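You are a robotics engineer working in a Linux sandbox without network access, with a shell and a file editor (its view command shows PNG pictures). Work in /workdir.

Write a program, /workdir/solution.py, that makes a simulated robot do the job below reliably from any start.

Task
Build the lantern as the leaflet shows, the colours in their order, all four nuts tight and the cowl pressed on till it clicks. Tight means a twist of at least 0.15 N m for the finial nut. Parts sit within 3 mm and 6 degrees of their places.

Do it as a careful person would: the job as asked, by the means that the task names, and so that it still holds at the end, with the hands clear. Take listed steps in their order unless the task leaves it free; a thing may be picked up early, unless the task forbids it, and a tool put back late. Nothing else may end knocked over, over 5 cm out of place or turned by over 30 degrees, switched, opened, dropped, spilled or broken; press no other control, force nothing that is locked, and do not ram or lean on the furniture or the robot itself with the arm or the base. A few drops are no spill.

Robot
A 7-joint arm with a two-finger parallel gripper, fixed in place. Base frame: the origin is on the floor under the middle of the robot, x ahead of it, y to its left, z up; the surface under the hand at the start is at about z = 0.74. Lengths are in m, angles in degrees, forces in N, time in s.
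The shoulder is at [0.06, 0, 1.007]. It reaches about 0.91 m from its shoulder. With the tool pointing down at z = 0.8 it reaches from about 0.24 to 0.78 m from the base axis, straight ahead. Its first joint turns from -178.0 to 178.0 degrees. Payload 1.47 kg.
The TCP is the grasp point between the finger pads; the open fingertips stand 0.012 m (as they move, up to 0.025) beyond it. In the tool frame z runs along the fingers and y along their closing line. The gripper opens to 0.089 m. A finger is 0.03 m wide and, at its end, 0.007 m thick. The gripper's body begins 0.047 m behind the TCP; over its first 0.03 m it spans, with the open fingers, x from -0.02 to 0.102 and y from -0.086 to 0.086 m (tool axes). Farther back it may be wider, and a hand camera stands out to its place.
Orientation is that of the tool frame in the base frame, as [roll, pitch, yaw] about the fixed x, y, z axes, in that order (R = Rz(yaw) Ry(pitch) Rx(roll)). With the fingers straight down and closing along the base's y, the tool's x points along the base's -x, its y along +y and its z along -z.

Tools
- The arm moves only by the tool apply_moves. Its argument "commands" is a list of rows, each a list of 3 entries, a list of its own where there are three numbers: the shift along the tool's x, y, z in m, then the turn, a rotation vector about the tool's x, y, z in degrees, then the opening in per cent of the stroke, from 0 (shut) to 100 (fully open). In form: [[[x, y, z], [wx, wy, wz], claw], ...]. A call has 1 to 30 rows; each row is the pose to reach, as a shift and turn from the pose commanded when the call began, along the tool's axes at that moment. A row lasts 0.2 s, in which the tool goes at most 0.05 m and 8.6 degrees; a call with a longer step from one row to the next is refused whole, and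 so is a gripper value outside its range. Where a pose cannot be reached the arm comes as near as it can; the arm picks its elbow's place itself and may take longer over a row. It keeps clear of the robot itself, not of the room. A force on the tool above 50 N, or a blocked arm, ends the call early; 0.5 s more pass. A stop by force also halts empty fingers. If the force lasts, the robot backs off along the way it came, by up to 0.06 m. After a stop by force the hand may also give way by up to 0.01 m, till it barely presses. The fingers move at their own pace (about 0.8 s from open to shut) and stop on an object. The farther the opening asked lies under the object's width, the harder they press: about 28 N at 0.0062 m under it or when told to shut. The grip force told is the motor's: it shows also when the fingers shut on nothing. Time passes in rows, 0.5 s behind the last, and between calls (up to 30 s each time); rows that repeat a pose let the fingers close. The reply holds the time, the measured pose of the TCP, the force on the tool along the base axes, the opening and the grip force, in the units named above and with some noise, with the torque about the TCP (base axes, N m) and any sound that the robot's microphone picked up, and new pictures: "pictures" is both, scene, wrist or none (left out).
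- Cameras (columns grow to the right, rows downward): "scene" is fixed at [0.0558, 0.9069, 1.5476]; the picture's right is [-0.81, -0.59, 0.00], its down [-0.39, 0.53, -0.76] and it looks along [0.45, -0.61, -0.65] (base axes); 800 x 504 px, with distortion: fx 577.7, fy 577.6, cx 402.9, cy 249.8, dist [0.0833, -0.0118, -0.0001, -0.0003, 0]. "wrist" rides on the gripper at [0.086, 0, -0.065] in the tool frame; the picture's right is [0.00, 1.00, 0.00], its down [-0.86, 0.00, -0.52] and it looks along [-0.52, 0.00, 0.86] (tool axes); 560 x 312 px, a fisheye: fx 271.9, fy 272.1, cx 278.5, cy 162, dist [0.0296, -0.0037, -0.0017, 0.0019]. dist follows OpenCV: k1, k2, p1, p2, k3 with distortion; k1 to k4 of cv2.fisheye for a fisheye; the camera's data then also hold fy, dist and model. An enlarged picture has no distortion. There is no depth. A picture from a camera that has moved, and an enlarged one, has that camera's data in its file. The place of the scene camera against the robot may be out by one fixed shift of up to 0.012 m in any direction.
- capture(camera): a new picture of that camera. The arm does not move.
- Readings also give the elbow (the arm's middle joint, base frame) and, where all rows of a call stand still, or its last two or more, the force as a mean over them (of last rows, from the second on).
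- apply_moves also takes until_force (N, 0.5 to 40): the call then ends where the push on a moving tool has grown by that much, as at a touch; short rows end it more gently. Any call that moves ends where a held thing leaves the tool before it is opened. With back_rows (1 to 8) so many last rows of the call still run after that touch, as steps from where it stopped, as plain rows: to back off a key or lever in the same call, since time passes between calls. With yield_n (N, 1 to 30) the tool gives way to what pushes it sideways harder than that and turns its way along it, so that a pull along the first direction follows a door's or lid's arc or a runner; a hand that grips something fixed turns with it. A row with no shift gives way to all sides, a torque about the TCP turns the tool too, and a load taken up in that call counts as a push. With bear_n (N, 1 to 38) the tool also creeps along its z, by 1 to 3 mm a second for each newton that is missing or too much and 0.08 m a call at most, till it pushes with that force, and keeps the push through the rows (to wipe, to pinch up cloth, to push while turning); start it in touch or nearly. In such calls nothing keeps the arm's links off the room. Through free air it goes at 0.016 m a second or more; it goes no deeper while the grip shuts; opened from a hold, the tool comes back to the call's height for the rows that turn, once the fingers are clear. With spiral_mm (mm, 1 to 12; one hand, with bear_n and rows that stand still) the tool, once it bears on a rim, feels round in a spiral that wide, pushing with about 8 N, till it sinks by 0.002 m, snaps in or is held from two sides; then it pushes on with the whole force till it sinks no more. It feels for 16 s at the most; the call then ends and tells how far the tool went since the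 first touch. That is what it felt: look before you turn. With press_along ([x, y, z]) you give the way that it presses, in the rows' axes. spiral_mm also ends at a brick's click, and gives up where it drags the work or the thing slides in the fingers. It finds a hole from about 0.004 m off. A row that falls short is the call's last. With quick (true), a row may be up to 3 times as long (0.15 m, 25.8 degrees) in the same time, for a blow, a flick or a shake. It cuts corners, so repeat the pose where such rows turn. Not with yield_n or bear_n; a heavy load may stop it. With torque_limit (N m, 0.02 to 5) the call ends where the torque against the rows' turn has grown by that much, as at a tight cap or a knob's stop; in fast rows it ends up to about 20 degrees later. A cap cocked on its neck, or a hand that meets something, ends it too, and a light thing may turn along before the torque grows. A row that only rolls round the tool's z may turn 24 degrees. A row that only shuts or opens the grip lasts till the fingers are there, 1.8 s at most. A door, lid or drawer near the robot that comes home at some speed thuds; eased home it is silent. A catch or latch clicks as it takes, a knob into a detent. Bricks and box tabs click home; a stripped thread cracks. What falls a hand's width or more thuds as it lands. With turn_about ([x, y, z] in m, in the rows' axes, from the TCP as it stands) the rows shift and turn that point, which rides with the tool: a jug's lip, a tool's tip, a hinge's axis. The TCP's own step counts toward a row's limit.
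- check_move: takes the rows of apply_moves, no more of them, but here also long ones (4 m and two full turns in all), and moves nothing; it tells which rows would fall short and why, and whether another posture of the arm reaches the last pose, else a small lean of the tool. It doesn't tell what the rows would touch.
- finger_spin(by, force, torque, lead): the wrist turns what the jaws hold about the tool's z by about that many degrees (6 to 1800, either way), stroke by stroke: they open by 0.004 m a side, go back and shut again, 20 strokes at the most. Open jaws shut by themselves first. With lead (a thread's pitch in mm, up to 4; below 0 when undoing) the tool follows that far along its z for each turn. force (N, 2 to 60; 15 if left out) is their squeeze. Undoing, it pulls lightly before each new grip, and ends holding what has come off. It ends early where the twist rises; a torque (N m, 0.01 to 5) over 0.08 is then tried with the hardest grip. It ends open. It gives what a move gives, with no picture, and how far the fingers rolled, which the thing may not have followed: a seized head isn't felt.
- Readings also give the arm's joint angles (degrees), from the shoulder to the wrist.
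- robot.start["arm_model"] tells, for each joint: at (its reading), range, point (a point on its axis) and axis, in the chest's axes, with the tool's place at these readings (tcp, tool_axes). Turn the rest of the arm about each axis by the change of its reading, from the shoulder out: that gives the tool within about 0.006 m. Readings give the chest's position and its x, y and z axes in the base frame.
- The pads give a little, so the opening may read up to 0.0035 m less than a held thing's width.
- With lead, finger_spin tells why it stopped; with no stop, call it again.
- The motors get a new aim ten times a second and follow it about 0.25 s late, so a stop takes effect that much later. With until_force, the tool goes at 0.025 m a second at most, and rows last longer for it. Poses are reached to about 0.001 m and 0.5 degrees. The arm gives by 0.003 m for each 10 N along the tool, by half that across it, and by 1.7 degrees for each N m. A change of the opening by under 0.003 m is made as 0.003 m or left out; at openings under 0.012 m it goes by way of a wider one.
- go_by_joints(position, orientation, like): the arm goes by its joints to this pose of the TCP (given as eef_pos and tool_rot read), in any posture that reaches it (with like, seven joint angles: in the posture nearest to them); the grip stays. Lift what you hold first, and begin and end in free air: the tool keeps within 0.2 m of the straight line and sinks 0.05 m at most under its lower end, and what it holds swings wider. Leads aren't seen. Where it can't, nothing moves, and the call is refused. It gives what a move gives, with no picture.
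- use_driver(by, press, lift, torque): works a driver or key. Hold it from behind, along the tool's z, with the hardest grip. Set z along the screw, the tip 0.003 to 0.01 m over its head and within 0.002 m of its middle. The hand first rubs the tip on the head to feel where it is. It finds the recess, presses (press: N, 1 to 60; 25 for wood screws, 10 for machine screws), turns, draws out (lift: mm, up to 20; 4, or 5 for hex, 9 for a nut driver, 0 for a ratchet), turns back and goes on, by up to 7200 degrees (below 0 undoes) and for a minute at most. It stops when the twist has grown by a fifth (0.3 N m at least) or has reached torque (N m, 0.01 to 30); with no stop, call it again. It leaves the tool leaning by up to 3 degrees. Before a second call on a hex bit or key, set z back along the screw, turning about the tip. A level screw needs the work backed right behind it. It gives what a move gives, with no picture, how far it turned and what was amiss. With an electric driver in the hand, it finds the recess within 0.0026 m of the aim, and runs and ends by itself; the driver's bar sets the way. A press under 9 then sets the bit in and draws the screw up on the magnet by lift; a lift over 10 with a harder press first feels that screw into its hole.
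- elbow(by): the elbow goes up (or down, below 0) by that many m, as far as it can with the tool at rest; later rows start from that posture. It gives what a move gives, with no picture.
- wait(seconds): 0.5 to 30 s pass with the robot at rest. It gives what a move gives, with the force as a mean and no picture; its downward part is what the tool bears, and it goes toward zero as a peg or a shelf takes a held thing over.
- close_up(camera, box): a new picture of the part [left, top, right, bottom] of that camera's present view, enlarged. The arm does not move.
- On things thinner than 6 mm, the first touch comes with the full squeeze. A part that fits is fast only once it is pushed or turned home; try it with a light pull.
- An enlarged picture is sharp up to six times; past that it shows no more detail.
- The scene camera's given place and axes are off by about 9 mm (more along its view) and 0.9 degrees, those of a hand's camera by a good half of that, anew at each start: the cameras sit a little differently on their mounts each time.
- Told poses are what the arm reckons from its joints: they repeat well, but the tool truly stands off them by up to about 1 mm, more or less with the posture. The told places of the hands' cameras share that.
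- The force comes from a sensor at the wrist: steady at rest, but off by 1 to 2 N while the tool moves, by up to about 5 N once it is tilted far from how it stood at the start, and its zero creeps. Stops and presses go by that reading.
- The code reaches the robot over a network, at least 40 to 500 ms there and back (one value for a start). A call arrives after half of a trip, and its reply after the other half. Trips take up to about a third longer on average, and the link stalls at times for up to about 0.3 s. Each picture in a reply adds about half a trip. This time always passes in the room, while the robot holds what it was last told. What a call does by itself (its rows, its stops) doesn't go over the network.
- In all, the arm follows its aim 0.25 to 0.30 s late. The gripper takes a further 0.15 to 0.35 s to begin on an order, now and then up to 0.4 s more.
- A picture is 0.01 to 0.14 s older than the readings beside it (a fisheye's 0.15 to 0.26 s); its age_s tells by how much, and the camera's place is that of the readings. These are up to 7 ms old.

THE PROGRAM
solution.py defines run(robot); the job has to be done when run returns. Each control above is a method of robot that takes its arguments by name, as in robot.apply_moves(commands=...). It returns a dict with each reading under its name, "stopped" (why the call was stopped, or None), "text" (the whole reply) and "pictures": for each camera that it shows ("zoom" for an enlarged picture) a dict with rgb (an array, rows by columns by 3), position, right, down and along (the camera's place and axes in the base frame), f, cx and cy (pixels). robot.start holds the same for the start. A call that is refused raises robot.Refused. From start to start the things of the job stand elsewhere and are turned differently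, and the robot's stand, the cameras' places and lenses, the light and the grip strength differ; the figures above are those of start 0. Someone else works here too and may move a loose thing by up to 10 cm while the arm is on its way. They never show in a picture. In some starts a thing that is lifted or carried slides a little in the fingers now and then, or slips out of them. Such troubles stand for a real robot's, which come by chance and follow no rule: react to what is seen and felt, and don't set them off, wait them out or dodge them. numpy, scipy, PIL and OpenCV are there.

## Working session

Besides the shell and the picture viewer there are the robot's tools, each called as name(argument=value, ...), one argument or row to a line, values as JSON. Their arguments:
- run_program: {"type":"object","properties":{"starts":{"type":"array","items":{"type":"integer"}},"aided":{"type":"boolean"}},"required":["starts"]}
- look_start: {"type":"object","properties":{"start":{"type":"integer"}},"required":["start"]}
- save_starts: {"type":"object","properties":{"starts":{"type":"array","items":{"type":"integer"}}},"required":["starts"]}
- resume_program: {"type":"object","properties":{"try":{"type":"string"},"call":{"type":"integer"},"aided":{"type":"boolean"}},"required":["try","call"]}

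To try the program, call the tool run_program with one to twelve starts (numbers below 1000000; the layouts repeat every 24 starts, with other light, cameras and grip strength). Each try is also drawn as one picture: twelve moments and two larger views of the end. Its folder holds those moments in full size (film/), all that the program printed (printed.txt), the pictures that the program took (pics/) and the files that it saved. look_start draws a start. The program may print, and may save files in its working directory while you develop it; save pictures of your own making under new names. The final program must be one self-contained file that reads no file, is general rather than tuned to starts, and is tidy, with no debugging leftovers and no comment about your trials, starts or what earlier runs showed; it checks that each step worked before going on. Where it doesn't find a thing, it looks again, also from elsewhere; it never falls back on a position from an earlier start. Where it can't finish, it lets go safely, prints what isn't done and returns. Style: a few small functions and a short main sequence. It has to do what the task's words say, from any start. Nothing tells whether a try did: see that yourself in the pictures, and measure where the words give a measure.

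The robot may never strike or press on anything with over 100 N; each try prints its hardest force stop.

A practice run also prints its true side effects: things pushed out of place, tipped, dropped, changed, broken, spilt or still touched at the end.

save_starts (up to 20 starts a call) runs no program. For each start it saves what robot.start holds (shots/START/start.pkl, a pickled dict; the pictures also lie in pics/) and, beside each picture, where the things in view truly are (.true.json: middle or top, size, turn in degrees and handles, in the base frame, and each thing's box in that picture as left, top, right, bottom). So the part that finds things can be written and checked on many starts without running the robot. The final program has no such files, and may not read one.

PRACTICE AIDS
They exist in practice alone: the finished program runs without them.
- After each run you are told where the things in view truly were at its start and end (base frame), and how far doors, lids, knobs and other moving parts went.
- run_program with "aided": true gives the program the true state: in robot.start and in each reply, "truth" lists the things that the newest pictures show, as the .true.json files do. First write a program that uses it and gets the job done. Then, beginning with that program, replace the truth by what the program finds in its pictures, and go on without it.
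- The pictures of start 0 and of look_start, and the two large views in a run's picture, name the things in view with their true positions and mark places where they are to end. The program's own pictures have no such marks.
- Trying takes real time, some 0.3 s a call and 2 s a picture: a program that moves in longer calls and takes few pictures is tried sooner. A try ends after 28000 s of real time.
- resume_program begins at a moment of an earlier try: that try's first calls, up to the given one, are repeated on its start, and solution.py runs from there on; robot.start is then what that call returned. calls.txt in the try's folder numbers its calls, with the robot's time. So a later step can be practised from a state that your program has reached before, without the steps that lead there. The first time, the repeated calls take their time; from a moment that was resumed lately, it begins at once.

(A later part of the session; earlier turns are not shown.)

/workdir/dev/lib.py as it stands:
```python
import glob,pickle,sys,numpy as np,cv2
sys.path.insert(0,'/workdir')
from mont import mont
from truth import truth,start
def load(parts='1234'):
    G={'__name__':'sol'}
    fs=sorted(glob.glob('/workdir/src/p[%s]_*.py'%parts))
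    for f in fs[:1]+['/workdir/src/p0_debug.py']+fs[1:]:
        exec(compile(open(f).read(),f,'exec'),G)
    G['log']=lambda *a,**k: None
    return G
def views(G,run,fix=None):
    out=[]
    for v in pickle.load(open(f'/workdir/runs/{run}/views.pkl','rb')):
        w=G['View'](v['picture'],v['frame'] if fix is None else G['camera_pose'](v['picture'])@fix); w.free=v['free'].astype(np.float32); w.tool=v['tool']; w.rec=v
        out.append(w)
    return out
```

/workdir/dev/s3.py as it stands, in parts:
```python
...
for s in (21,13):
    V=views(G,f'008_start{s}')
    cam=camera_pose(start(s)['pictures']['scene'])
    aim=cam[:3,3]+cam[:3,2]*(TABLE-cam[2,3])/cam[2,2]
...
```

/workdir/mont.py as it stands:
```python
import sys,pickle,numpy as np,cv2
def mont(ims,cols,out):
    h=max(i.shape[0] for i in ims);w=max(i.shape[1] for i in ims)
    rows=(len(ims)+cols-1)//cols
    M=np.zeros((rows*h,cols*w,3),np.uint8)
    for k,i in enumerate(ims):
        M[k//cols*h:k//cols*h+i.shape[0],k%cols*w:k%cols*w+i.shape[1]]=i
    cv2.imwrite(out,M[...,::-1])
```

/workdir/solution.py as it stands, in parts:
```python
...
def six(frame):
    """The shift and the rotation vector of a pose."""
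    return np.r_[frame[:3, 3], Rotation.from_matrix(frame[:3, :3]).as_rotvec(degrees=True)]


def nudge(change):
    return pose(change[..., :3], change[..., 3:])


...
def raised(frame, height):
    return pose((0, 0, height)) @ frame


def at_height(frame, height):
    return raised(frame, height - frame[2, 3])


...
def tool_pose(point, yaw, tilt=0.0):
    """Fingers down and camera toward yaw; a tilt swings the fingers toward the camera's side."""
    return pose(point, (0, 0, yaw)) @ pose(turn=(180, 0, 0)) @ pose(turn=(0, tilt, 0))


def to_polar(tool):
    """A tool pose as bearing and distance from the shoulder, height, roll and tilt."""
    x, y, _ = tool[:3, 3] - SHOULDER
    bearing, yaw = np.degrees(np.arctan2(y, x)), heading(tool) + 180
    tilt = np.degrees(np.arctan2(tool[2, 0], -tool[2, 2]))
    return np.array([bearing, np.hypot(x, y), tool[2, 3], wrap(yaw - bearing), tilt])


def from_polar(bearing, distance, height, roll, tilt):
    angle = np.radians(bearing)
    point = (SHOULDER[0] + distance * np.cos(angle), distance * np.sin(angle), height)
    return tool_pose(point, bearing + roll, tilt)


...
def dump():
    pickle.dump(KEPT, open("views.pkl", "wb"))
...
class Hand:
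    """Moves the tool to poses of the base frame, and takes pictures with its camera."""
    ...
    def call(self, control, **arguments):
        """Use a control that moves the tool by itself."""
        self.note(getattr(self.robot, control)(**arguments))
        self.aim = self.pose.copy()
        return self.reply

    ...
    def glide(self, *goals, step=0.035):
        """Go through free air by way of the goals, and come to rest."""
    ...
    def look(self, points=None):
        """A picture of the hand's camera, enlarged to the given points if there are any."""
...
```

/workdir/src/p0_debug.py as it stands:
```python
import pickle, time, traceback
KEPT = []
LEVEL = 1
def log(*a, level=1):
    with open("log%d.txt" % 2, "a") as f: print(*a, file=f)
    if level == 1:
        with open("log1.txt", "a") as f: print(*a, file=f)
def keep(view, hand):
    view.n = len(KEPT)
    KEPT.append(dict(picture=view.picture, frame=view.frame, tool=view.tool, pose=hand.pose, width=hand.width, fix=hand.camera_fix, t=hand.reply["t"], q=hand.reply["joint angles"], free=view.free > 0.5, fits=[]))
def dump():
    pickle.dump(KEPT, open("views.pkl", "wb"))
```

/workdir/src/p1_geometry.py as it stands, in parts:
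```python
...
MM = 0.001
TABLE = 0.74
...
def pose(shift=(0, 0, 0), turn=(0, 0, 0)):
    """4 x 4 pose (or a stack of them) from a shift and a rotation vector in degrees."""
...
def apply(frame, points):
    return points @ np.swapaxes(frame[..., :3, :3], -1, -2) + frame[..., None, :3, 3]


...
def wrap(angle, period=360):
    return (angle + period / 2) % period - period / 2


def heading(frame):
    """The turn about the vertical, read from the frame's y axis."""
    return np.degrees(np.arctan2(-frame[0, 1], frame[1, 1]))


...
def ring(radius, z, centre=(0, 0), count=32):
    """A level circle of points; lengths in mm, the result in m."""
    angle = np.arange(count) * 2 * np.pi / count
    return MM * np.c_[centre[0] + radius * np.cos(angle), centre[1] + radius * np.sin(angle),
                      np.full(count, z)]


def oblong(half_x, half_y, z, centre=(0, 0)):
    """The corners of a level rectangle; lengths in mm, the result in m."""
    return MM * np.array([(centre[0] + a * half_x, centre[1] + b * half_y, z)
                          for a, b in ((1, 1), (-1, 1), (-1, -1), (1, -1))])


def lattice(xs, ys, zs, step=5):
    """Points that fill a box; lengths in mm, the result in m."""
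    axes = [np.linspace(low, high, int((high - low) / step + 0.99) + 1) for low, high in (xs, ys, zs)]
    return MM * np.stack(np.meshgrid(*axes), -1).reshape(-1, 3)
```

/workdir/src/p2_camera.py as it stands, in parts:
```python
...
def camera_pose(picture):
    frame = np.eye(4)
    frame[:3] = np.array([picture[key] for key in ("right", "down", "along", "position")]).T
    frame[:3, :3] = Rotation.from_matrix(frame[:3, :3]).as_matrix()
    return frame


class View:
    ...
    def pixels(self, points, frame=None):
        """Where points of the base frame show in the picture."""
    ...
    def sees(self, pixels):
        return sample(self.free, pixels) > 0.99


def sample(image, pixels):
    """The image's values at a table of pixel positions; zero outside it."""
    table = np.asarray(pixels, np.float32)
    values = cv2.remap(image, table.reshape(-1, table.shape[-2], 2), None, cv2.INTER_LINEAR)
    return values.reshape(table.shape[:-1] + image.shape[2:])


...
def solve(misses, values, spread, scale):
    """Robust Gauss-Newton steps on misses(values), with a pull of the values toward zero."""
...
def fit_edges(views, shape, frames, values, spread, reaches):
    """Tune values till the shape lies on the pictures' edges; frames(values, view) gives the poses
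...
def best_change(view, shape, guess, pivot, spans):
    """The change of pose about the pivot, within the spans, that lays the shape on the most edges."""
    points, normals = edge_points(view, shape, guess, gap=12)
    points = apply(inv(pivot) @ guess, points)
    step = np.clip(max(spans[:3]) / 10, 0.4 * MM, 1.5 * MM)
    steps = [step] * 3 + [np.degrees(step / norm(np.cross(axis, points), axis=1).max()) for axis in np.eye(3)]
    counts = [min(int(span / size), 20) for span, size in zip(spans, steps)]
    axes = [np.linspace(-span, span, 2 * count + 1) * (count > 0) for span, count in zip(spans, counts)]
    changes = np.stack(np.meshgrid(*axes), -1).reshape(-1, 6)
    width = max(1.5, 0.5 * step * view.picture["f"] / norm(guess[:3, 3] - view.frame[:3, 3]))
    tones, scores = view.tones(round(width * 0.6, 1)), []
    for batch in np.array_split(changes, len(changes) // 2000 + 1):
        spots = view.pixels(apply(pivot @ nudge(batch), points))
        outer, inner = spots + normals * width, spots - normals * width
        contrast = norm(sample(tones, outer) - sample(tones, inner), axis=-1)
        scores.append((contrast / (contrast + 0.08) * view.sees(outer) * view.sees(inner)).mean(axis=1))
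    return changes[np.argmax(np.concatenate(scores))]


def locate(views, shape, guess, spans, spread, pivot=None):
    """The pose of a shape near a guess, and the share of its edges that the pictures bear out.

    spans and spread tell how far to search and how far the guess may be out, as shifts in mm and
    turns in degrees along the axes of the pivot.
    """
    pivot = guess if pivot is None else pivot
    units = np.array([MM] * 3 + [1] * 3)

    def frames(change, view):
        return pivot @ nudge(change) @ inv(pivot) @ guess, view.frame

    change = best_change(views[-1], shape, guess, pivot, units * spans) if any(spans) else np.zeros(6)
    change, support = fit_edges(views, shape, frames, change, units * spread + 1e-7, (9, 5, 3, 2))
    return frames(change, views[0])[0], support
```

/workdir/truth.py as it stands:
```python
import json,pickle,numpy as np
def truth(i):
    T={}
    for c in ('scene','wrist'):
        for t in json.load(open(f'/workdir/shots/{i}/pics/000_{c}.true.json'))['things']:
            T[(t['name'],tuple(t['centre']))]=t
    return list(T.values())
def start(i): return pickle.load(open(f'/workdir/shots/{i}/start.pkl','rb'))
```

View /workdir/v/m1.png

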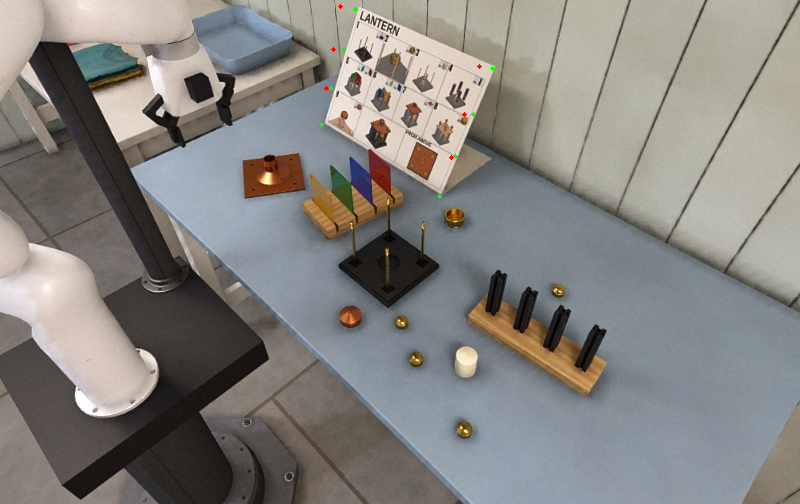

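```bash
cd /workdir && cat > src/p4_parts.py <<'EOF'
# ---------------------------------------------------------------- the parts

@dataclass(eq=False)
class Kind:
    """What is known of a sort of part. Its frame stands at the middle of its foot, z up."""
    name: str
    looks: list             # (material, points): what the survey should see at these points
    bulk: np.ndarray        # points that the hand has to keep clear of
    shape: list = None      # its edges, for edge_points
    period: float = 0       # it looks alike after this turn; 0 for a round part
    rest: float = 0         # the height of its foot above the table where it is laid out
    stand: np.ndarray = np.zeros((0, 3))    # its share of the rack that it stands in


def disc(radius, z):
    return np.vstack([ring(radius, z, count=12), ring(radius / 2, z, count=6)])


def border(half_x, half_y, z, step=20):
    points = lattice((-half_x, half_x), (-half_y, half_y), (z, z), step)
    return points[(np.abs(points[:, :2]) / MM > (half_x - 0.1, half_y - 0.1)).any(axis=1)]


def drum(radius, *heights):
    return np.vstack([ring(radius, z) for z in heights])


def block(half_x, half_y, *heights):
    return np.vstack([oblong(half_x, half_y, z) for z in heights])


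def pane(colour):
    return Kind(colour + " pane", period=180, rest=12,
                looks=[(colour, lattice((-33, 33), (0, 0), (50, 90), 20)),
                       ("not " + colour, np.vstack([lattice((x, x), (0, 0), (70, 90), 20) for x in (-51, 51)]))],
                bulk=lattice((-41, 41), (-2, 2), (10, 100), 8), stand=lattice((-50, 50), (-25, 25), (13, 13), 8),
                shape=[("stump", block(41.3, 2, 20, 100))])


CORNERS = [(48, 48), (-48, 48), (-48, -48), (48, -48)]
SHEET = apply(pose(turn=(0, 30, 0)), lattice((0, 0), (-210, 210), (0, 297), 10))

LEAFLET = Kind("leaflet", period=360, bulk=SHEET,
               looks=[("paper", apply(pose(turn=(0, 30, 0)), lattice((0, 0), (-200, 200), (10, 90), 40))),
                      ("table", np.vstack([lattice((-15, -15), (-200, 200), (0, 0), 40)])),
                      ("table", np.vstack([lattice((-10, 10), (y, y), (0, 0), 20) for y in (-230, 230)]))])
BASE = Kind("base", period=90,
            looks=[("black", border(66, 66, 15)), ("black", disc(40, 15)), ("not black", border(85, 85, 15))],
            bulk=np.vstack([lattice((-75, 75), (-75, 75), (18, 18), 8)]
                           + [ring(3, z, corner, 6) for corner in CORNERS for z in range(22, 135, 8)]),
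            shape=[("solid", block(74.8, 74.8, 0, 7))])
SOCKET = Kind("socket", looks=[("brass", ring(17, 15, count=12)), ("table", ring(33, 5, count=12))],
              bulk=drum(22.5, 0, 10, 20), shape=[("loop", ring(22.4, 20)), ("loop", ring(19.4, 20))])
CANDLE = Kind("candle", looks=[("wax", disc(12, 40)), ("table", ring(36, 25, count=12))],
              bulk=np.vstack([drum(18.5, 0, 15, 30, 45), ring(1, 54, count=1)]),
              shape=[("solid", drum(18.45, 0, 45))])
POST = Kind("post", period=90, rest=25,
            looks=[("black", lattice((0, 0), (0, 0), (10, 100), 30)), ("not black", ring(24, 100, count=12)),
                   ("not black", ring(24, 10, count=12))],
            bulk=lattice((-10, 10), (-10, 10), (0, 105), 10), stand=lattice((-30, 30), (-30, 30), (0, 0), 8),
            shape=[("solid", block(10, 10, 0, 105))])
PANES = {colour: pane(colour) for colour in ("green", "red", "yellow", "blue")}
ROOF = Kind("roof", period=90, looks=[("copper", border(62, 62, 5)), ("table", border(80, 80, 5))],
            bulk=np.vstack([lattice((-70, 70), (-70, 70), (5, 5), 8), drum(28, 17), drum(16, 30, 40, 52)]),
            shape=[("solid", block(70, 70, 0, 5)), ("loop", ring(16, 52)), ("loop", ring(12.85, 52))])
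NUT = Kind("nut", looks=[("brass", disc(6, 10)), ("table", ring(20, 5, count=12))],
           bulk=np.vstack([drum(12.4, 0, 11), drum(6, 19)]),
           shape=[("solid", np.vstack([drum(12.4, 0, 11), drum(6, 18)]))])
COWL = Kind("cowl", looks=[("copper", ring(14, 15, count=12)), ("table", ring(31, 5, count=12))],
            bulk=np.vstack([drum(21, 0, 14), drum(4, 27)]), shape=[("solid", np.vstack([drum(19.85, 0), drum(21, 14)]))])


EOF
cat > src/p5_survey.py <<'EOF'
# ---------------------------------------------------------------- finding things on the table

# Ranges of lightness, strength of colour and hue, all measured against the table's colour.
MATERIALS = {"table": ((-0.8, 0.5), (-1, 0.12), (-999, 999)), "black": ((-9, -0.8), (-1, 0.3), (-999, 999)),
             "paper": ((-0.2, 9), (0.05, 0.35), (10, 75)), "wax": ((0.2, 9), (0.1, 0.4), (40, 85)),
             "copper": ((-9, 9), (0.45, 9), (32, 54)), "brass": ((-9, 9), (0.3, 9), (61, 88)),
             "yellow": ((-9, 9), (0.3, 9), (63, 82)), "green": ((-9, 9), (0.2, 9), (86, 165)),
             "blue": ((-9, 9), (0.2, 9), (-130, -30)), "red": ((-9, 9), (0.4, 9), (-15, 33))}


class Survey:
    """Maps of what the table holds, made from several pictures."""
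    CELL = 0.003

    def __init__(self, views, centre, radius=0.66):
        self.views, self.maps = views, {}
        steps = np.arange(-radius, radius, self.CELL)
        self.grid = np.dstack(np.meshgrid(centre[0] + steps, centre[1] + steps, 0.0))
        self.tones = [np.log(cv2.GaussianBlur(view.rgb + np.float32(8), (0, 0), 0.7)) for view in views]

    def share(self, material, height):
        """For each cell, the share of the pictures that show this material at this height."""
        key = (material, round(height / MM))
        if key not in self.maps:
            shown, seen = 0, 0
            for view, tone in zip(self.views, self.tones):
                spots = view.pixels(self.grid + (0, 0, height))
                red, green, blue = np.moveaxis(sample(tone, spots) - self.table_tone, -1, 0)
                traits = green, np.hypot(red - green, green - blue), np.degrees(np.arctan2(green - blue, red - green))
                match = np.all([(low < trait) & (trait < high)
                                for trait, (low, high) in zip(traits, MATERIALS[material.split()[-1]])], axis=0)
                shown = shown + (match != material.startswith("not ")) * view.sees(spots)
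                seen = seen + view.sees(spots)
            self.maps[key] = np.float32(shown / np.maximum(seen, 1))
        return self.maps[key]

    def fit(self, kind, yaw):
        """For each cell, how well the pictures agree with the part standing there."""
        score, size = 1, len(self.grid)
        for material, points in kind.looks:
            total = np.zeros((size, size), np.float32)
            for x, y, z in apply(pose((0, 0, TABLE + kind.rest * MM), (0, 0, yaw)), points):
                shift = np.float32([[1, 0, -round(x / self.CELL)], [0, 1, -round(y / self.CELL)]])
                total += cv2.warpAffine(self.share(material, z), shift, (size, size), flags=cv2.INTER_NEAREST)
            score = score * total / len(points)
        return cv2.GaussianBlur(score, (0, 0), 0.8)

    def find(self, kind, count, taken=None):
        """The likeliest poses of such parts, best first, with their scores."""
        yaws = np.arange(0, kind.period if kind is not POST else 0, 4) if kind.period and kind is not POST else [0]
        scores = np.array([self.fit(kind, yaw) for yaw in yaws])
        best, found = scores.max(axis=0), []
        for _ in range(count):
            row, column = np.unravel_index(np.argmax(best), best.shape)
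            place = self.grid[row, column] + (0, 0, TABLE + kind.rest * MM)
            found.append((best[row, column], pose(place, (0, 0, yaws[np.argmax(scores[:, row, column])]))))
            best[norm(self.grid - self.grid[row, column], axis=2) < 0.024] = 0
        return found


EOF
cd dev && cat > s4.py <<'EOF'
from lib import *
import time
G=load('12345'); globals().update(G)
names={'candle socket':SOCKET,'votive candle':CANDLE,'corner post':POST,'lantern roof':ROOF,'finial nut':NUT,'chimney cowl':COWL,**{k.name:k for k in PANES.values()}}
for s in (0,1,3,13,16,18,21):
    V=views(G,f'008_start{s}')
    cam=camera_pose(start(s)['pictures']['scene'])
    aim=cam[:3,3]+cam[:3,2]*(TABLE-cam[2,3])/cam[2,2]
    pts=aim+lattice((-200,200),(-200,200),(0,0),10)
    t=np.concatenate([sample(np.log(v.rgb+np.float32(8)),v.pixels(pts))[v.sees(v.pixels(pts))] for v in V])
    S=Survey(V,aim); S.table_tone=np.median(t,axis=0)
    t0=time.time(); out=[]
    for n,k in [*names.items(),('base',BASE),('leaflet',LEAFLET)]:
        T=[t for t in truth(s) if t['name']==n]; c=4 if k in (POST,NUT) else 1
        F=S.find(k,c+1 if k not in (BASE,LEAFLET) else 1)
        d=[int(min([norm(f[:2,3]-t['centre'][:2]) for t in T] or [0])*1000) for _,f in F]
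        out.append(k.name.split()[0]+' '+' '.join('%.2f/%d'%(sc,e) for (sc,f),e in zip(F,d)) + (' %s %d'%(F[0][1][:2,3].round(2),heading(F[0][1])) if k in (BASE,LEAFLET) else ''))
    print(s,'%.1fs'%(time.time()-t0),' | '.join(out))
EOF
python s4.py
```

```text
Traceback (most recent call last):
  File "/workdir/dev/s4.py", line 3, in <module>
    G=load('12345'); globals().update(G)
  File "/workdir/dev/lib.py", line 9, in load
    exec(compile(open(f).read(),f,'exec'),G)
    ~~~~^^^^^^^^^^^^^^^^^^^^^^^^^^^^^^^^^^^^
  File "/workdir/src/p4_parts.py", line 3, in <module>
    @dataclass(eq=False)
     ~~~~~~~~~^^^^^^^^^^
ValueError: mutable default <class 'numpy.ndarray'> for field stand is not allowed: use default_factory
```

```bash
cd /workdir && sed -i 's/    stand: np.ndarray = np.zeros((0, 3))    # its share/    stand: np.ndarray = None    # its share/' src/p4_parts.py && cd dev && python s4.py
```

```text
0 11.3s socket 0.87/1 0.26/22 | candle 0.94/2 0.38/22 | post 0.69/1 0.68/3 0.68/2 0.67/3 0.38/484 | roof 0.74/3 0.39/23 | nut 0.97/1 0.92/0 0.90/1 0.88/0 0.46/147 | cowl 0.85/0 0.40/369 | green 0.77/1 0.57/23 | red 0.98/1 0.97/722 | yellow 0.72/3 0.53/27 | blue 0.93/3 0.63/23 | base 0.84/0 [0.55 0.15] 0 | leaflet 0.54/0 [1.12 0.36] 144
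1 10.7s socket 0.51/5 0.32/20 | candle 0.95/6 0.72/450 | post 0.65/8 0.58/6 0.57/9 0.52/8 0.34/211 | roof 0.78/5 0.48/19 | nut 0.69/4 0.68/2 0.67/3 0.65/6 0.52/450 | cowl 0.87/7 0.38/488 | green 0.48/1 0.37/23 | red 0.68/4 0.49/900 | yellow 0.53/4 0.43/26 | blue 0.59/3 0.43/26 | base 0.57/0 [0.51 0.3 ] 88 | leaflet 1.00/0 [-0.09  0.69] 8
3 11.2s socket 0.75/9 0.30/14 | candle 0.84/8 0.24/30 | post 0.64/6 0.63/10 0.60/8 0.52/5 0.39/654 | roof 0.86/8 0.52/27 | nut 0.98/5 0.95/6 0.83/7 0.67/4 0.49/700 | cowl 0.92/7 0.47/713 | green 0.53/6 0.34/23 | red 0.60/10 0.55/822 | yellow 0.71/4 0.44/21 | blue 0.62/7 0.47/22 | base 0.81/0 [0.51 0.14] 0 | leaflet 0.96/0 [ 1.02 -0.22] 172
13 11.2s socket 0.83/4 0.28/300 | candle 0.84/736 0.80/714 | post 0.67/1 0.63/1 0.62/4 0.57/0 0.31/37 | roof 0.73/5 0.46/27 | nut 0.91/6 0.89/5 0.85/4 0.78/1 0.58/567 | cowl 0.89/5 0.42/604 | green 0.53/10 0.43/15 | red 0.62/7 0.54/22 | yellow 0.70/5 0.51/103 | blue 0.66/7 0.54/20 | base 0.78/0 [0.5 0.2] 0 | leaflet 0.98/0 [ 1.06 -0.15] -167
16 9.9s socket 0.79/5 0.34/19 | candle 1.00/804 1.00/784 | post 0.62/6 0.56/4 0.53/6 0.46/2 0.35/280 | roof 0.86/9 0.50/32 | nut 0.98/2 0.92/1 0.88/1 0.64/8 0.50/152 | cowl 0.85/2 0.50/653 | green 0.62/6 0.45/29 | red 0.96/724 0.92/788 | yellow 0.72/7 0.52/26 | blue 0.68/5 0.50/30 | base 0.83/0 [0.55 0.1 ] 4 | leaflet 0.79/0 [ 1.08 -0.09] 40
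18 13.3s socket 0.74/3 0.29/1006 | candle 0.74/2 0.38/1165 | post 0.64/6 0.58/6 0.58/7 0.49/7 0.37/134 | roof 0.87/10 0.50/27 | nut 0.95/3 0.89/1 0.87/8 0.84/7 0.51/157 | cowl 0.92/2 0.45/804 | green 0.68/8 0.43/21 | red 0.84/755 0.80/6 | yellow 0.58/295 0.58/6 | blue 0.86/8 0.57/24 | base 0.73/0 [0.54 0.2 ] 0 | leaflet 1.00/0 [0.15 0.61] 36
21 10.4s socket 0.75/10 0.29/30 | candle 0.97/852 0.93/7 | post 0.66/9 0.60/13 0.58/8 0.55/8 0.46/854 | roof 0.90/7 0.51/31 | nut 0.90/8 0.90/10 0.89/6 0.64/12 0.51/281 | cowl 0.89/6 0.49/441 | green 0.71/5 0.50/19 | red 0.96/4 0.81/764 | yellow 0.69/4 0.49/22 | blue 0.95/5 0.66/24 | base 0.72/0 [0.19 0.5 ] 0 | leaflet 0.80/0 [-0.09  0.74] 88
```

```bash
cd /workdir/dev && cat > s5.py <<'EOF'
from lib import *
G=load('12345'); globals().update(G)
ims=[]
for s in (0,1,3,13,16,18,21):
    V=views(G,f'008_start{s}')
    cam=camera_pose(start(s)['pictures']['scene'])
    aim=cam[:3,3]+cam[:3,2]*(TABLE-cam[2,3])/cam[2,2]
    pts=aim+lattice((-250,250),(-250,250),(0,0),10)
    S=Survey(V,aim)
    t=np.concatenate([sample(tn,v.pixels(pts))[v.sees(v.pixels(pts))] for v,tn in zip(V,S.tones)])
    med=np.median(t,axis=0)
    for w in (0.1,0.05):
        d=t-med; med=np.median(t[(norm(d-d[:,1:2],axis=1)<w)&(abs(d[:,1])<0.5)],axis=0)
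    S.table_tone=med
    def st(P):
        d=np.concatenate([sample(tn,v.pixels(P))[v.sees(v.pixels(P))] for v,tn in zip(V,S.tones)])-med
        r,g,b=d.T; sat=np.hypot(r-g,g-b); hue=np.degrees(np.arctan2(g-b,r-g)); k=sat>0.3
        return ' sat%s hue%s'%(np.percentile(sat[k],[10,50,90]).round(2),np.percentile(hue[k],[10,50,90,98]).round())
    T=truth(s)
    y=[t for t in T if t['name']=='yellow pane'][0]; P=[t['centre'] for t in T if t['name']=='corner post']
    print(s,'yel',st(apply(pose(y['centre'],(0,0,y['yaw'])),lattice((-30,30),(0,0),(0,40)))),'wood',st(np.vstack([np.r_[p[:2],.765]+ring(20,0) for p in P])))
    MATERIALS['table']=((-0.45,0.45),(-1,0.06),(-999,999))
    m=S.share('table',TABLE)
    ims.append(np.repeat((cv2.resize(m,None,fx=.6,fy=.6,interpolation=cv2.INTER_AREA)*255).astype(np.uint8)[::-1,:,None],3,2))
mont(ims,4,'/workdir/v/m1.png')
EOF
python s5.py
```

```text
0 yel  sat[0.59 1.05 1.42] hue[63. 69. 73. 75.] wood  sat[0.57 0.65 0.72] hue[52. 56. 57. 58.]
1 yel  sat[0.33 0.68 1.2 ] hue[55. 61. 71. 72.] wood  sat[0.5  0.62 0.69] hue[51. 55. 57. 57.]
3 yel  sat[0.72 0.92 1.29] hue[61. 65. 70. 72.] wood  sat[0.48 0.62 0.68] hue[51. 56. 57. 59.]
13 yel  sat[0.63 1.03 1.23] hue[61. 69. 73. 75.] wood  sat[0.5  0.64 0.72] hue[51. 56. 58. 59.]
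16 yel  sat[0.71 1.   1.28] hue[51. 64. 71. 75.] wood  sat[0.52 0.63 0.7 ] hue[50. 55. 56. 57.]
18 yel  sat[0.54 0.85 1.07] hue[43. 60. 68. 70.] wood  sat[0.45 0.62 0.68] hue[48. 55. 56. 57.]
21 yel  sat[0.59 0.92 1.1 ] hue[58. 65. 69. 71.] wood  sat[0.46 0.61 0.68] hue[47. 54. 56. 57.]
```

View /workdir/v/m1.png

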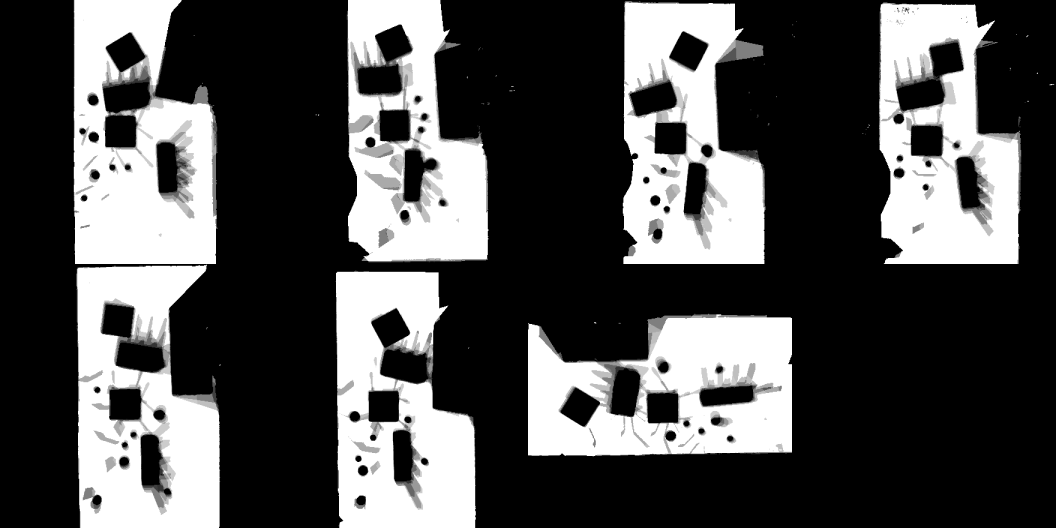

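```bash
cd /workdir && cat > src/p5_survey.py <<'EOF'
# ---------------------------------------------------------------- finding things on the table

# Ranges of lightness, strength of colour and hue, all measured against the table's colour.
MATERIALS = {"table": ((-0.6, 0.5), (-1, 0.07), (-999, 999)), "black": ((-9, -0.8), (-1, 0.3), (-999, 999)),
             "paper": ((-0.3, 9), (0.07, 0.35), (10, 75)), "wax": ((0.15, 9), (0.1, 0.45), (40, 85)),
             "copper": ((-9, 9), (0.45, 9), (32, 54)), "brass": ((-9, 9), (0.3, 9), (60, 88)),
             "yellow": ((-9, 9), (0.4, 9), (60, 82)), "green": ((-9, 9), (0.2, 9), (84, 165)),
             "blue": ((-9, 9), (0.2, 9), (-130, -25)), "red": ((-9, 9), (0.4, 9), (-15, 33))}


def log_colours(view):
    return np.log(cv2.GaussianBlur(view.rgb + np.float32(8), (0, 0), 0.7))


def table_colour(views, centre):
    """The commonest colour round a point of the table."""
    points = centre + lattice((-250, 250), (-250, 250), (0, 0), 10)
    colours = np.vstack([sample(log_colours(view), view.pixels(points))[view.sees(view.pixels(points))]
                         for view in views])
    colour = np.median(colours, axis=0)
    for width in (0.1, 0.05):
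        change = colours - colour
        colour = np.median(colours[(norm(change - change[:, 1:2], axis=1) < width) & (abs(change[:, 1]) < 0.5)], axis=0)
    return colour


def materials(view, colour):
    """For each material, the pixels that show it."""
    red, green, blue = np.moveaxis(log_colours(view) - colour, -1, 0)
    traits = green, np.hypot(red - green, green - blue), np.degrees(np.arctan2(green - blue, red - green))
    masks = {name: np.all([(low < trait) & (trait < high) for trait, (low, high) in zip(traits, ranges)], axis=0)
             for name, ranges in MATERIALS.items()}
    masks.update({"not " + name: ~mask for name, mask in masks.items()})
    return {name: mask * view.free for name, mask in masks.items()}


class Survey:
    """Maps of what the table holds, made from several pictures."""
    CELL = 0.004

    def __init__(self, views, centre):
        self.views, self.spots, self.maps = views, {}, {}
        steps = np.arange(-0.7, 0.7, self.CELL)
        self.grid = np.dstack(np.meshgrid(centre[0] + steps, centre[1] + steps, 0.0))
        self.colour = table_colour(views, centre)
        self.masks = [materials(view, self.colour) for view in views]
        top = cv2.morphologyEx(np.uint8(self.share("table", TABLE) > 0.5), cv2.MORPH_OPEN, np.ones((9, 9)))
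        self.on_table = cv2.fillConvexPoly(np.zeros_like(top), cv2.convexHull(cv2.findNonZero(top)), 1)

    def share(self, material, height):
        """For each cell, the share of the pictures that show this material at this height."""
        level = round(height / self.CELL)
        if level not in self.spots:
            self.spots[level] = [np.float32(view.pixels(self.grid + (0, 0, level * self.CELL))) for view in self.views]
        if (material, level) not in self.maps:
            shown = sum(sample(masks[material], spots) for masks, spots in zip(self.masks, self.spots[level]))
            seen = sum(sample(view.free, spots) for view, spots in zip(self.views, self.spots[level]))
            self.maps[material, level] = shown / np.maximum(seen, 1)
        return self.maps[material, level]

    def fit(self, kind, yaw):
        """For each cell, how well the pictures agree with such a part standing there."""
        score = np.float32(self.on_table)
        for material, points in kind.looks:
            points = apply(pose((0, 0, TABLE + kind.rest * MM), (0, 0, yaw)), points)
            score *= sum(np.roll(self.share(material, z), (-round(y / self.CELL), -round(x / self.CELL)), (0, 1))
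                         for x, y, z in points) / len(points)
        return cv2.GaussianBlur(score, (0, 0), 0.6)

    def find(self, kind, count, barred=()):
        """The likeliest poses of such parts, leaving out the barred (place, radius) circles."""
        yaws = np.arange(0, max(kind.period, 1), 4)
        scores = np.array([self.fit(kind, yaw) for yaw in yaws])
        best, found, barred = scores.max(axis=0), [], list(barred)
        while len(found) < count:
            for place, radius in barred:
                best[norm(self.grid[..., :2] - place[:2], axis=2) < radius] = 0
            row, column = np.unravel_index(np.argmax(best), best.shape)
            log("  find", kind.name, "%.2f" % best[row, column], self.grid[row, column].round(3), level=2)  #dbg
            if best[row, column] < 0.15:
                break
            place = self.grid[row, column] + (0, 0, TABLE + kind.rest * MM)
            found.append(pose(place, (0, 0, yaws[np.argmax(scores[:, row, column])])))
            barred = [(place, 0.024)]
        return found


def look_round(hand, centre, shift):
    """Pictures of the whole table, from far and near by turns; shift moves the viewpoints."""
    bearings = to_polar(tool_pose(centre, 0))[0] + np.arange(-60, 46, 15) + 5 * shift
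    if to_polar(hand.aim)[0] > bearings.mean():
        bearings = bearings[::-1]
    views = []
    for k, bearing in enumerate(bearings):
        distance, tilt = (0.47, 38) if k % 2 else (0.39, 26)
        hand.glide(from_polar(bearing, distance + 0.03 * shift, 1.1, 0, tilt), step=0.045)
        views.append(hand.look())
    return views


def viewpoint(point, distance, yaw, tilt):
    """The tool pose from which the camera sees the point at this distance, clear of the fingers."""
    sight = np.array([0.086, 0, -0.065]) + distance * np.array([-0.4, 0, 0.917])
    return tool_pose(point, yaw, tilt) @ pose(-sight)


def calibrate(hand, base):
    """Find out how the camera truly sits on the hand, from views all round the base.
    Returns the base's pose and the share of its edges that the views bear out."""
    centre, bearing = raised(base, 0.04)[:3, 3], to_polar(base)[0]
    views, plates = [], []
    for distance, roll, tilt in ((0.36, 0, 25), (0.29, -45, 0), (0.29, -135, 0), (0.36, -90, 0),
                                 (0.29, 45, 0), (0.29, 135, 0), (0.27, 0, 15)):
        hand.glide(viewpoint(centre, distance, bearing + roll, tilt))
        views.append(hand.look(apply(base, block(90, 90, 0, 60))))
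        plate, support = locate(views[-1:], BASE.shape[:1], base, (24, 24, 0, 0, 0, 5), (20, 20, 15, 1, 1, 5))
        plates.append(views[-1].pixels(apply(plate, oblong(75, 75, 7))))
        log("  plate", six(plate).round(4), "%.2f" % support, level=2)  #dbg

    def frames(values, view):
        return base @ nudge(values[:6]), view.frame @ nudge(values[6:])

    def corner_misses(values):
        return np.ravel([view.pixels(apply(frames(values, view)[0], oblong(75, 75, 7)), frames(values, view)[1]) - plate
                         for view, plate in zip(views, plates)])

    spread = np.array([0.02, 0.02, 0.0005, 0.1, 0.1, 5, 0.01, 0.01, 0.01, 0.6, 0.6, 0.6])
    values = solve(corner_misses, solve(corner_misses, np.zeros(12), spread, 30), spread, 3)
    values, support = fit_edges(views, BASE.shape, frames, values, spread, (6, 4, 3, 2))
    log("calibrated", (values * np.tile([1000] * 3 + [1] * 3, 2)).round(2), "%.2f" % support)  #dbg
    if support > 0.5:
        hand.camera_fix = hand.camera_fix @ nudge(values[6:])
    return base @ nudge(values[:6]), support


EOF
python - <<'EOF'
import re
s=open('/workdir/src/p4_parts.py').read()
s=s.replace("""            shape=[("solid", block(74.8, 74.8, 0, 7))])""","""            shape=[("solid", block(74.8, 74.8, 0, 7)), ("loop", ring(23.14, 18))]
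            + [("loop", oblong(10.38, 10.38, 18, corner)) for corner in CORNERS]
            + [("stump", np.vstack([ring(3, 100, corner, 16), ring(3, 132, corner, 16), ring(2, 134, corner, 16)]))
               for corner in CORNERS])""")
s=s.replace('POST = Kind("post", period=90, rest=25,','POST = Kind("post", rest=25,')
open('/workdir/src/p4_parts.py','w').write(s)
s=open('/workdir/src/p2_camera.py').read()
s=s.replace("0.4 * MM, 1.5 * MM)","0.4 * MM, 2.5 * MM)").replace("(9, 5, 3, 2))","(12, 6, 3, 2))")
open('/workdir/src/p2_camera.py','w').write(s)
EOF
cat > dev/e6.py <<'EOF'
def run(robot):
    try:
        hand = Hand(robot)
        cam = camera_pose(robot.start["pictures"]["scene"])
        aim = cam[:3, 3] + cam[:3, 2] * (TABLE - cam[2, 3]) / cam[2, 2]
        hand.glide(at_height(hand.aim, 1.08), step=0.03)
        views = look_round(hand, aim, 0)
        hand.call("elbow", by=0.3)
        t=time.time()
        base = Survey(views, aim).find(BASE, 1)[0]
        base, support = calibrate(hand, base)
        log("base", six(base).round(4), time.time()-t, hand.reply["t"])
        pickle.dump((hand.camera_fix, base, aim), open("cal.pkl","wb"))
    except Exception:
        log(traceback.format_exc())
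    dump()
EOF
cat > mk.sh <<'EOF'
#!/bin/sh
cd /workdir; cat src/p1_* src/p0_* $(ls src/p[2-9]_*) $1 > solution.py; python -m py_compile solution.py
EOF
chmod +x mk.sh; ./mk.sh dev/e6.py
```

```text
(no output)
```

run_program(
  starts=[3,21,1],
)

```text
start 3: the program ran to its end; ended at 49 s after 32 calls; force stops 0; side effects: none; picture: runs/009_start3/film.png
truly, at the start (base frame, m): candle socket middle [0.677, 0.093, 0.75], turned -19.0 degrees; votive candle middle [0.444, -0.318, 0.767], turned 32.0 degrees; corner post middle [0.627, -0.01, 0.818], turned -96.0 degrees; blue pane middle [0.437, 0.35, 0.802], turned -73.0 degrees; corner post middle [0.621, -0.07, 0.818], turned -96.0 degrees; yellow pane middle [0.342, 0.321, 0.802], turned -73.0 degrees; corner post middle [0.616, -0.129, 0.818], turned -96.0 degrees; red pane middle [0.485, 0.365, 0.802], turned -73.0 degrees; corner post middle [0.61, -0.189, 0.818], turned -96.0 degrees; green pane middle [0.389, 0.335, 0.802], turned -73.0 degrees; lantern roof middle [0.589, 0.582, 0.766], turned 153.0 degrees; finial nut middle [0.328, 0.062, 0.749], turned -107.0 degrees; finial nut middle [0.47, -0.008, 0.749], turned 160.0 degrees; finial nut middle [0.487, -0.2, 0.749], turned 70.0 degrees; finial nut middle [0.385, -0.057, 0.749], turned 159.0 degrees; chimney cowl middle [0.431, -0.157, 0.753], turned -93.0 degrees
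truly, at the end (base frame, m): candle socket middle [0.677, 0.093, 0.75], turned -19.0 degrees; votive candle middle [0.444, -0.318, 0.767], turned 32.0 degrees; corner post middle [0.627, -0.01, 0.818], turned -96.0 degrees; blue pane middle [0.437, 0.35, 0.802], turned -73.0 degrees; corner post middle [0.621, -0.07, 0.818], turned -96.0 degrees; yellow pane middle [0.342, 0.321, 0.802], turned -73.0 degrees; corner post middle [0.616, -0.129, 0.818], turned -96.0 degrees; red pane middle [0.485, 0.365, 0.802], turned -73.0 degrees; corner post middle [0.61, -0.189, 0.818], turned -96.0 degrees; green pane middle [0.389, 0.335, 0.802], turned -73.0 degrees; lantern roof middle [0.589, 0.582, 0.766], turned 153.0 degrees; finial nut middle [0.328, 0.062, 0.749], turned -107.0 degrees; finial nut middle [0.47, -0.008, 0.749], turned 160.0 degrees; finial nut middle [0.487, -0.2, 0.749], turned 70.0 degrees; finial nut middle [0.385, -0.057, 0.749], turned 159.0 degrees; chimney cowl middle [0.431, -0.157, 0.753], turned -93.0 degrees

start 21: the program ran to its end; ended at 50 s after 32 calls; force stops 0; side effects: none; picture: runs/009_start21/film.png
truly, at the start (base frame, m): candle socket middle [0.203, 0.702, 0.75], turned -82.0 degrees; votive candle middle [0.462, 0.433, 0.767], turned -70.0 degrees; corner post middle [0.427, 0.55, 0.818], turned 6.0 degrees; blue pane middle [0.014, 0.595, 0.802], turned -9.0 degrees; corner post middle [0.487, 0.555, 0.818], turned 6.0 degrees; yellow pane middle [-0.001, 0.496, 0.802], turned -9.0 degrees; corner post middle [0.547, 0.561, 0.818], turned 6.0 degrees; red pane middle [0.022, 0.644, 0.802], turned -9.0 degrees; corner post middle [0.606, 0.567, 0.818], turned 6.0 degrees; green pane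 middle [0.006, 0.546, 0.802], turned -9.0 degrees; lantern roof middle [-0.215, 0.51, 0.766], turned 58.0 degrees; finial nut middle [0.481, 0.692, 0.749], turned -66.0 degrees; finial nut middle [0.391, 0.383, 0.749], turned -99.0 degrees; finial nut middle [0.317, 0.421, 0.749], turned 98.0 degrees; finial nut middle [0.534, 0.345, 0.749], turned -31.0 degrees; chimney cowl middle [0.239, 0.361, 0.753], turned -29.0 degrees
truly, at the end (base frame, m): candle socket middle [0.203, 0.702, 0.75], turned -82.0 degrees; votive candle middle [0.462, 0.433, 0.767], turned -70.0 degrees; corner post middle [0.427, 0.55, 0.818], turned 6.0 degrees; blue pane middle [0.014, 0.595, 0.802], turned -9.0 degrees; corner post middle [0.487, 0.555, 0.818], turned 6.0 degrees; yellow pane middle [-0.001, 0.496, 0.802], turned -9.0 degrees; corner post middle [0.547, 0.561, 0.818], turned 6.0 degrees; red pane middle [0.022, 0.644, 0.802], turned -9.0 degrees; corner post middle [0.606, 0.567, 0.818], turned 6.0 degrees; green pane middle [0.006, 0.546, 0.802], turned -9.0 degrees; lantern roof middle [-0.215, 0.51, 0.766], turned 58.0 degrees; finial nut middle [0.481, 0.692, 0.749], turned -66.0 degrees; finial nut middle [0.391, 0.383, 0.749], turned -99.0 degrees; finial nut middle [0.317, 0.421, 0.749], turned 98.0 degrees; finial nut middle [0.534, 0.345, 0.749], turned -31.0 degrees; chimney cowl middle [0.239, 0.361, 0.753], turned -29.0 degrees

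start 1: the program ran to its end; ended at 55 s after 32 calls; force stops 0; side effects: none; picture: runs/009_start1/film.png
truly, at the start (base frame, m): candle socket middle [0.683, 0.108, 0.75], turned -48.0 degrees; votive candle middle [0.549, -0.141, 0.767], turned 152.0 degrees; corner post middle [0.59, 0.142, 0.818], turned -91.0 degrees; blue pane middle [0.449, 0.522, 0.802], turned -87.0 degrees; corner post middle [0.588, 0.082, 0.818], turned -91.0 degrees; yellow pane middle [0.349, 0.517, 0.802], turned -87.0 degrees; corner post middle [0.587, 0.022, 0.818], turned -91.0 degrees; red pane middle [0.499, 0.524, 0.802], turned -87.0 degrees; corner post middle [0.585, -0.037, 0.818], turned -91.0 degrees; green pane middle [0.399, 0.519, 0.802], turned -87.0 degrees; lantern roof middle [0.499, 0.71, 0.766], turned 23.0 degrees; finial nut middle [0.618, 0.429, 0.749], turned 148.0 degrees; finial nut middle [0.65, 0.343, 0.749], turned -148.0 degrees; finial nut middle [0.633, 0.277, 0.749], turned 5.0 degrees; finial nut middle [0.737, -0.083, 0.749], turned -60.0 degrees; chimney cowl middle [0.379, 0.22, 0.753], turned -79.0 degrees
truly, at the end (base frame, m): candle socket middle [0.683, 0.108, 0.75], turned -48.0 degrees; votive candle middle [0.549, -0.141, 0.767], turned 152.0 degrees; corner post middle [0.59, 0.142, 0.818], turned -91.0 degrees; blue pane middle [0.449, 0.522, 0.802], turned -87.0 degrees; corner post middle [0.588, 0.082, 0.818], turned -91.0 degrees; yellow pane middle [0.349, 0.517, 0.802], turned -87.0 degrees; corner post middle [0.587, 0.022, 0.818], turned -91.0 degrees; red pane middle [0.499, 0.524, 0.802], turned -87.0 degrees; corner post middle [0.585, -0.037, 0.818], turned -91.0 degrees; green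 pane middle [0.399, 0.519, 0.802], turned -87.0 degrees; lantern roof middle [0.499, 0.71, 0.766], turned 23.0 degrees; finial nut middle [0.618, 0.429, 0.749], turned 148.0 degrees; finial nut middle [0.65, 0.343, 0.749], turned -148.0 degrees; finial nut middle [0.633, 0.277, 0.749], turned 5.0 degrees; finial nut middle [0.737, -0.083, 0.749], turned -60.0 degrees; chimney cowl middle [0.379, 0.22, 0.753], turned -79.0 degrees
```

```bash
cd /workdir && cat runs/009_*/log1.txt; grep plate runs/009_start21/log2.txt; cat > dev/s6.py <<'EOF'
from lib import *
import time
G=load('12345'); globals().update(G)
names={'candle socket':SOCKET,'votive candle':CANDLE,'corner post':POST,'lantern roof':ROOF,'finial nut':NUT,'chimney cowl':COWL,**{k.name:k for k in PANES.values()}}
for run in sys.argv[1:]:
    s=int(run.split('start')[1])
    fix,base,aim=pickle.load(open(f'/workdir/runs/{run}/cal.pkl','rb'))
    V=views(G,run,fix)[:8]
    t0=time.time(); S=Survey(V,aim); out=[]
    for n,k in [*names.items(),('leaflet',LEAFLET)]:
        T=[t for t in truth(s%24) if t['name']==n]; c=4 if k in (POST,NUT) else 1
        sc=[]; G['log']=lambda *a,**k: sc.append(float(a[2]))
        F=S.find(k,c,[(base[:3,3],0.085)]); sc=sc[:len(F)]
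        F+=S.find(k,1,[(base[:3,3],0.085)]+[(f[:3,3],0.06) for f in F])
        d=[int(min([norm(f[:2,3]-t['centre'][:2]) for t in T] or [0])*1000) for f in F]
        out.append(k.name.split()[0]+' '+' '.join('%.2f/%d'%(a,e) for a,e in zip(sc,d)) + (' %s %d'%(F[0][:2,3].round(2),heading(F[0])) if k in (BASE,LEAFLET) else ' y%d'%wrap(heading(F[0])-T[0]['yaw'],k.period) if k.period else ''))
    print(s,'%.1fs'%(time.time()-t0),' | '.join(out))
EOF
cd dev; python s6.py 009_start1 009_start3 009_start21
```

```text
calibrated [-4.16  6.01  2.31  0.03  0.03  0.57 -7.4   5.13 -5.53  0.13  0.19 -0.16] 0.52
base [0.4991 0.2992 0.7423 0.0282 0.0285 0.5699] 23.23449182510376 54.7
calibrated [10.52  2.08  0.64  0.1   0.04 -0.97  6.07  0.42 -3.87  0.88 -0.08  1.03] 0.45
base [ 0.2008  0.5003  0.7406  0.0993  0.0423 -0.9735] 22.902371168136597 49.9
calibrated [-9.19  4.76  0.93  0.05  0.08  0.27 -2.59  6.88  2.08  0.45 -0.23 -0.49] 0.60
base [0.4995 0.1496 0.7409 0.0501 0.082  0.274 ] 21.71391463279724 48.6
  plate [ 0.1931  0.4973  0.7367 -0.4334  0.2396  0.1155] 0.90
  plate [0.1907 0.4992 0.7327 0.1778 0.4373 0.0126] 0.64
  plate [ 0.2031  0.5095  0.7399  0.2938 -0.098   0.0102] 0.90
  plate [ 0.1964  0.5093  0.7438  0.2096 -1.502   0.023 ] 0.70
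  plate [ 0.1983  0.4861  0.7355  1.7332 -0.616  -0.1894] 0.60
  plate [ 0.2095  0.4979  0.7406 -0.1175 -0.0956 -0.2047] 0.81
  plate [ 0.1933  0.4942  0.7388 -0.0235 -0.0944 -0.0128] 0.44
1 4.6s socket 0.45/5 0.30/227 | candle 0.85/2 | post 0.65/2 0.63/3 0.58/4 0.53/5 0.35/282 | roof 0.70/4 0.37/65 y1 | nut 0.66/4 0.64/6 0.64/3 0.62/4 0.36/153 | cowl 0.63/1 0.40/487 | green 0.51/9 0.19/53 y-5 | red 0.88/705 0.71/897 y47 | yellow 0.59/4 0.33/61 y-1 | blue 0.63/6 0.22/63 y-5 | leaflet 0.86/0 0.66/0 [0.72 0.46] 4
3 4.1s socket 0.56/3 0.27/345 | candle 0.87/5 | post 0.64/3 0.63/6 0.59/4 0.57/5 0.33/303 | roof 0.82/2 0.40/58 y1 | nut 0.88/1 0.84/4 0.82/1 0.81/2 0.44/217 | cowl 0.82/2 0.46/684 | green 0.58/1 0.30/499 y5 | red 0.78/602 0.78/747 y-11 | yellow 0.63/1 0.25/379 y1 | blue 0.53/2 0.19/64 y5 | leaflet 0.86/0 0.64/0 [0.73 0.31] 4
21 4.9s socket 0.54/11 0.24/469 | candle 0.89/7 0.48/537 | post 0.62/6 0.59/8 0.58/7 0.58/9 0.33/429 | roof 0.78/10 0.37/63 y1 | nut 0.72/8 0.70/11 0.64/11 0.46/21 0.42/282 | cowl 0.84/8 0.43/442 | green 0.77/3 0.50/839 y5 | red 0.94/4 0.73/881 y5 | yellow 0.73/1 0.28/61 y5 | blue 0.90/6 0.29/59 y5 | leaflet 0.72/0 0.53/0 [-0.09  0.74] 92
```

```bash
cd /workdir/dev && cat >> lib.py <<'EOF'
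def overlay(G,view,shape,frame,scale=1.0,gamma=0.6,crop=None):
    im=(255*(view.rgb/255.)**gamma).astype(np.uint8)
    P,N=G['edge_points'](view,shape,frame); S=view.pixels(G['apply'](frame,P)); off,found=G['nearest_edges'](view,S,N,2)
    seen=view.sees(S); o=np.zeros(2)
    if crop:
        lo=np.maximum(S.min(0)-crop,0).astype(int); hi=(S.max(0)+crop).astype(int); im=im[lo[1]:hi[1],lo[0]:hi[0]]; o=lo
        scale=scale/max(im.shape[:2]) if scale>10 else scale
    im=cv2.resize(im,None,fx=scale,fy=scale,interpolation=cv2.INTER_AREA if scale<1 else cv2.INTER_CUBIC)
    for s,f,d,v in zip(S,found,off,seen):
        if not np.isfinite(s).all() or abs(s).max()>5000: continue
        c=(0,255,0) if f and abs(d)<1.5 else (255,0,0) if v else (0,0,255)
        cv2.circle(im,tuple(np.round(((s-o+.5)*scale-.5)*16).astype(int)),14,c,-1,cv2.LINE_AA,4)
    return im
EOF
cat > c1.py <<'EOF'
from lib import *
G=load('12345'); globals().update(G)
run='009_start21'
V=views(G,run)[8:]
base=pose((0.19,0.498,0.74)); ims=[]
for v in V[1:]:
    f,s=locate([v],BASE.shape[:1],base,(24,24,0,0,0,5),(20,20,15,1,1,5))
    ims.append(overlay(G,v,BASE.shape,f,0.75))
mont(ims,3,'/workdir/v/m1.png')
EOF
python c1.py
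```

```text
(no output)
```

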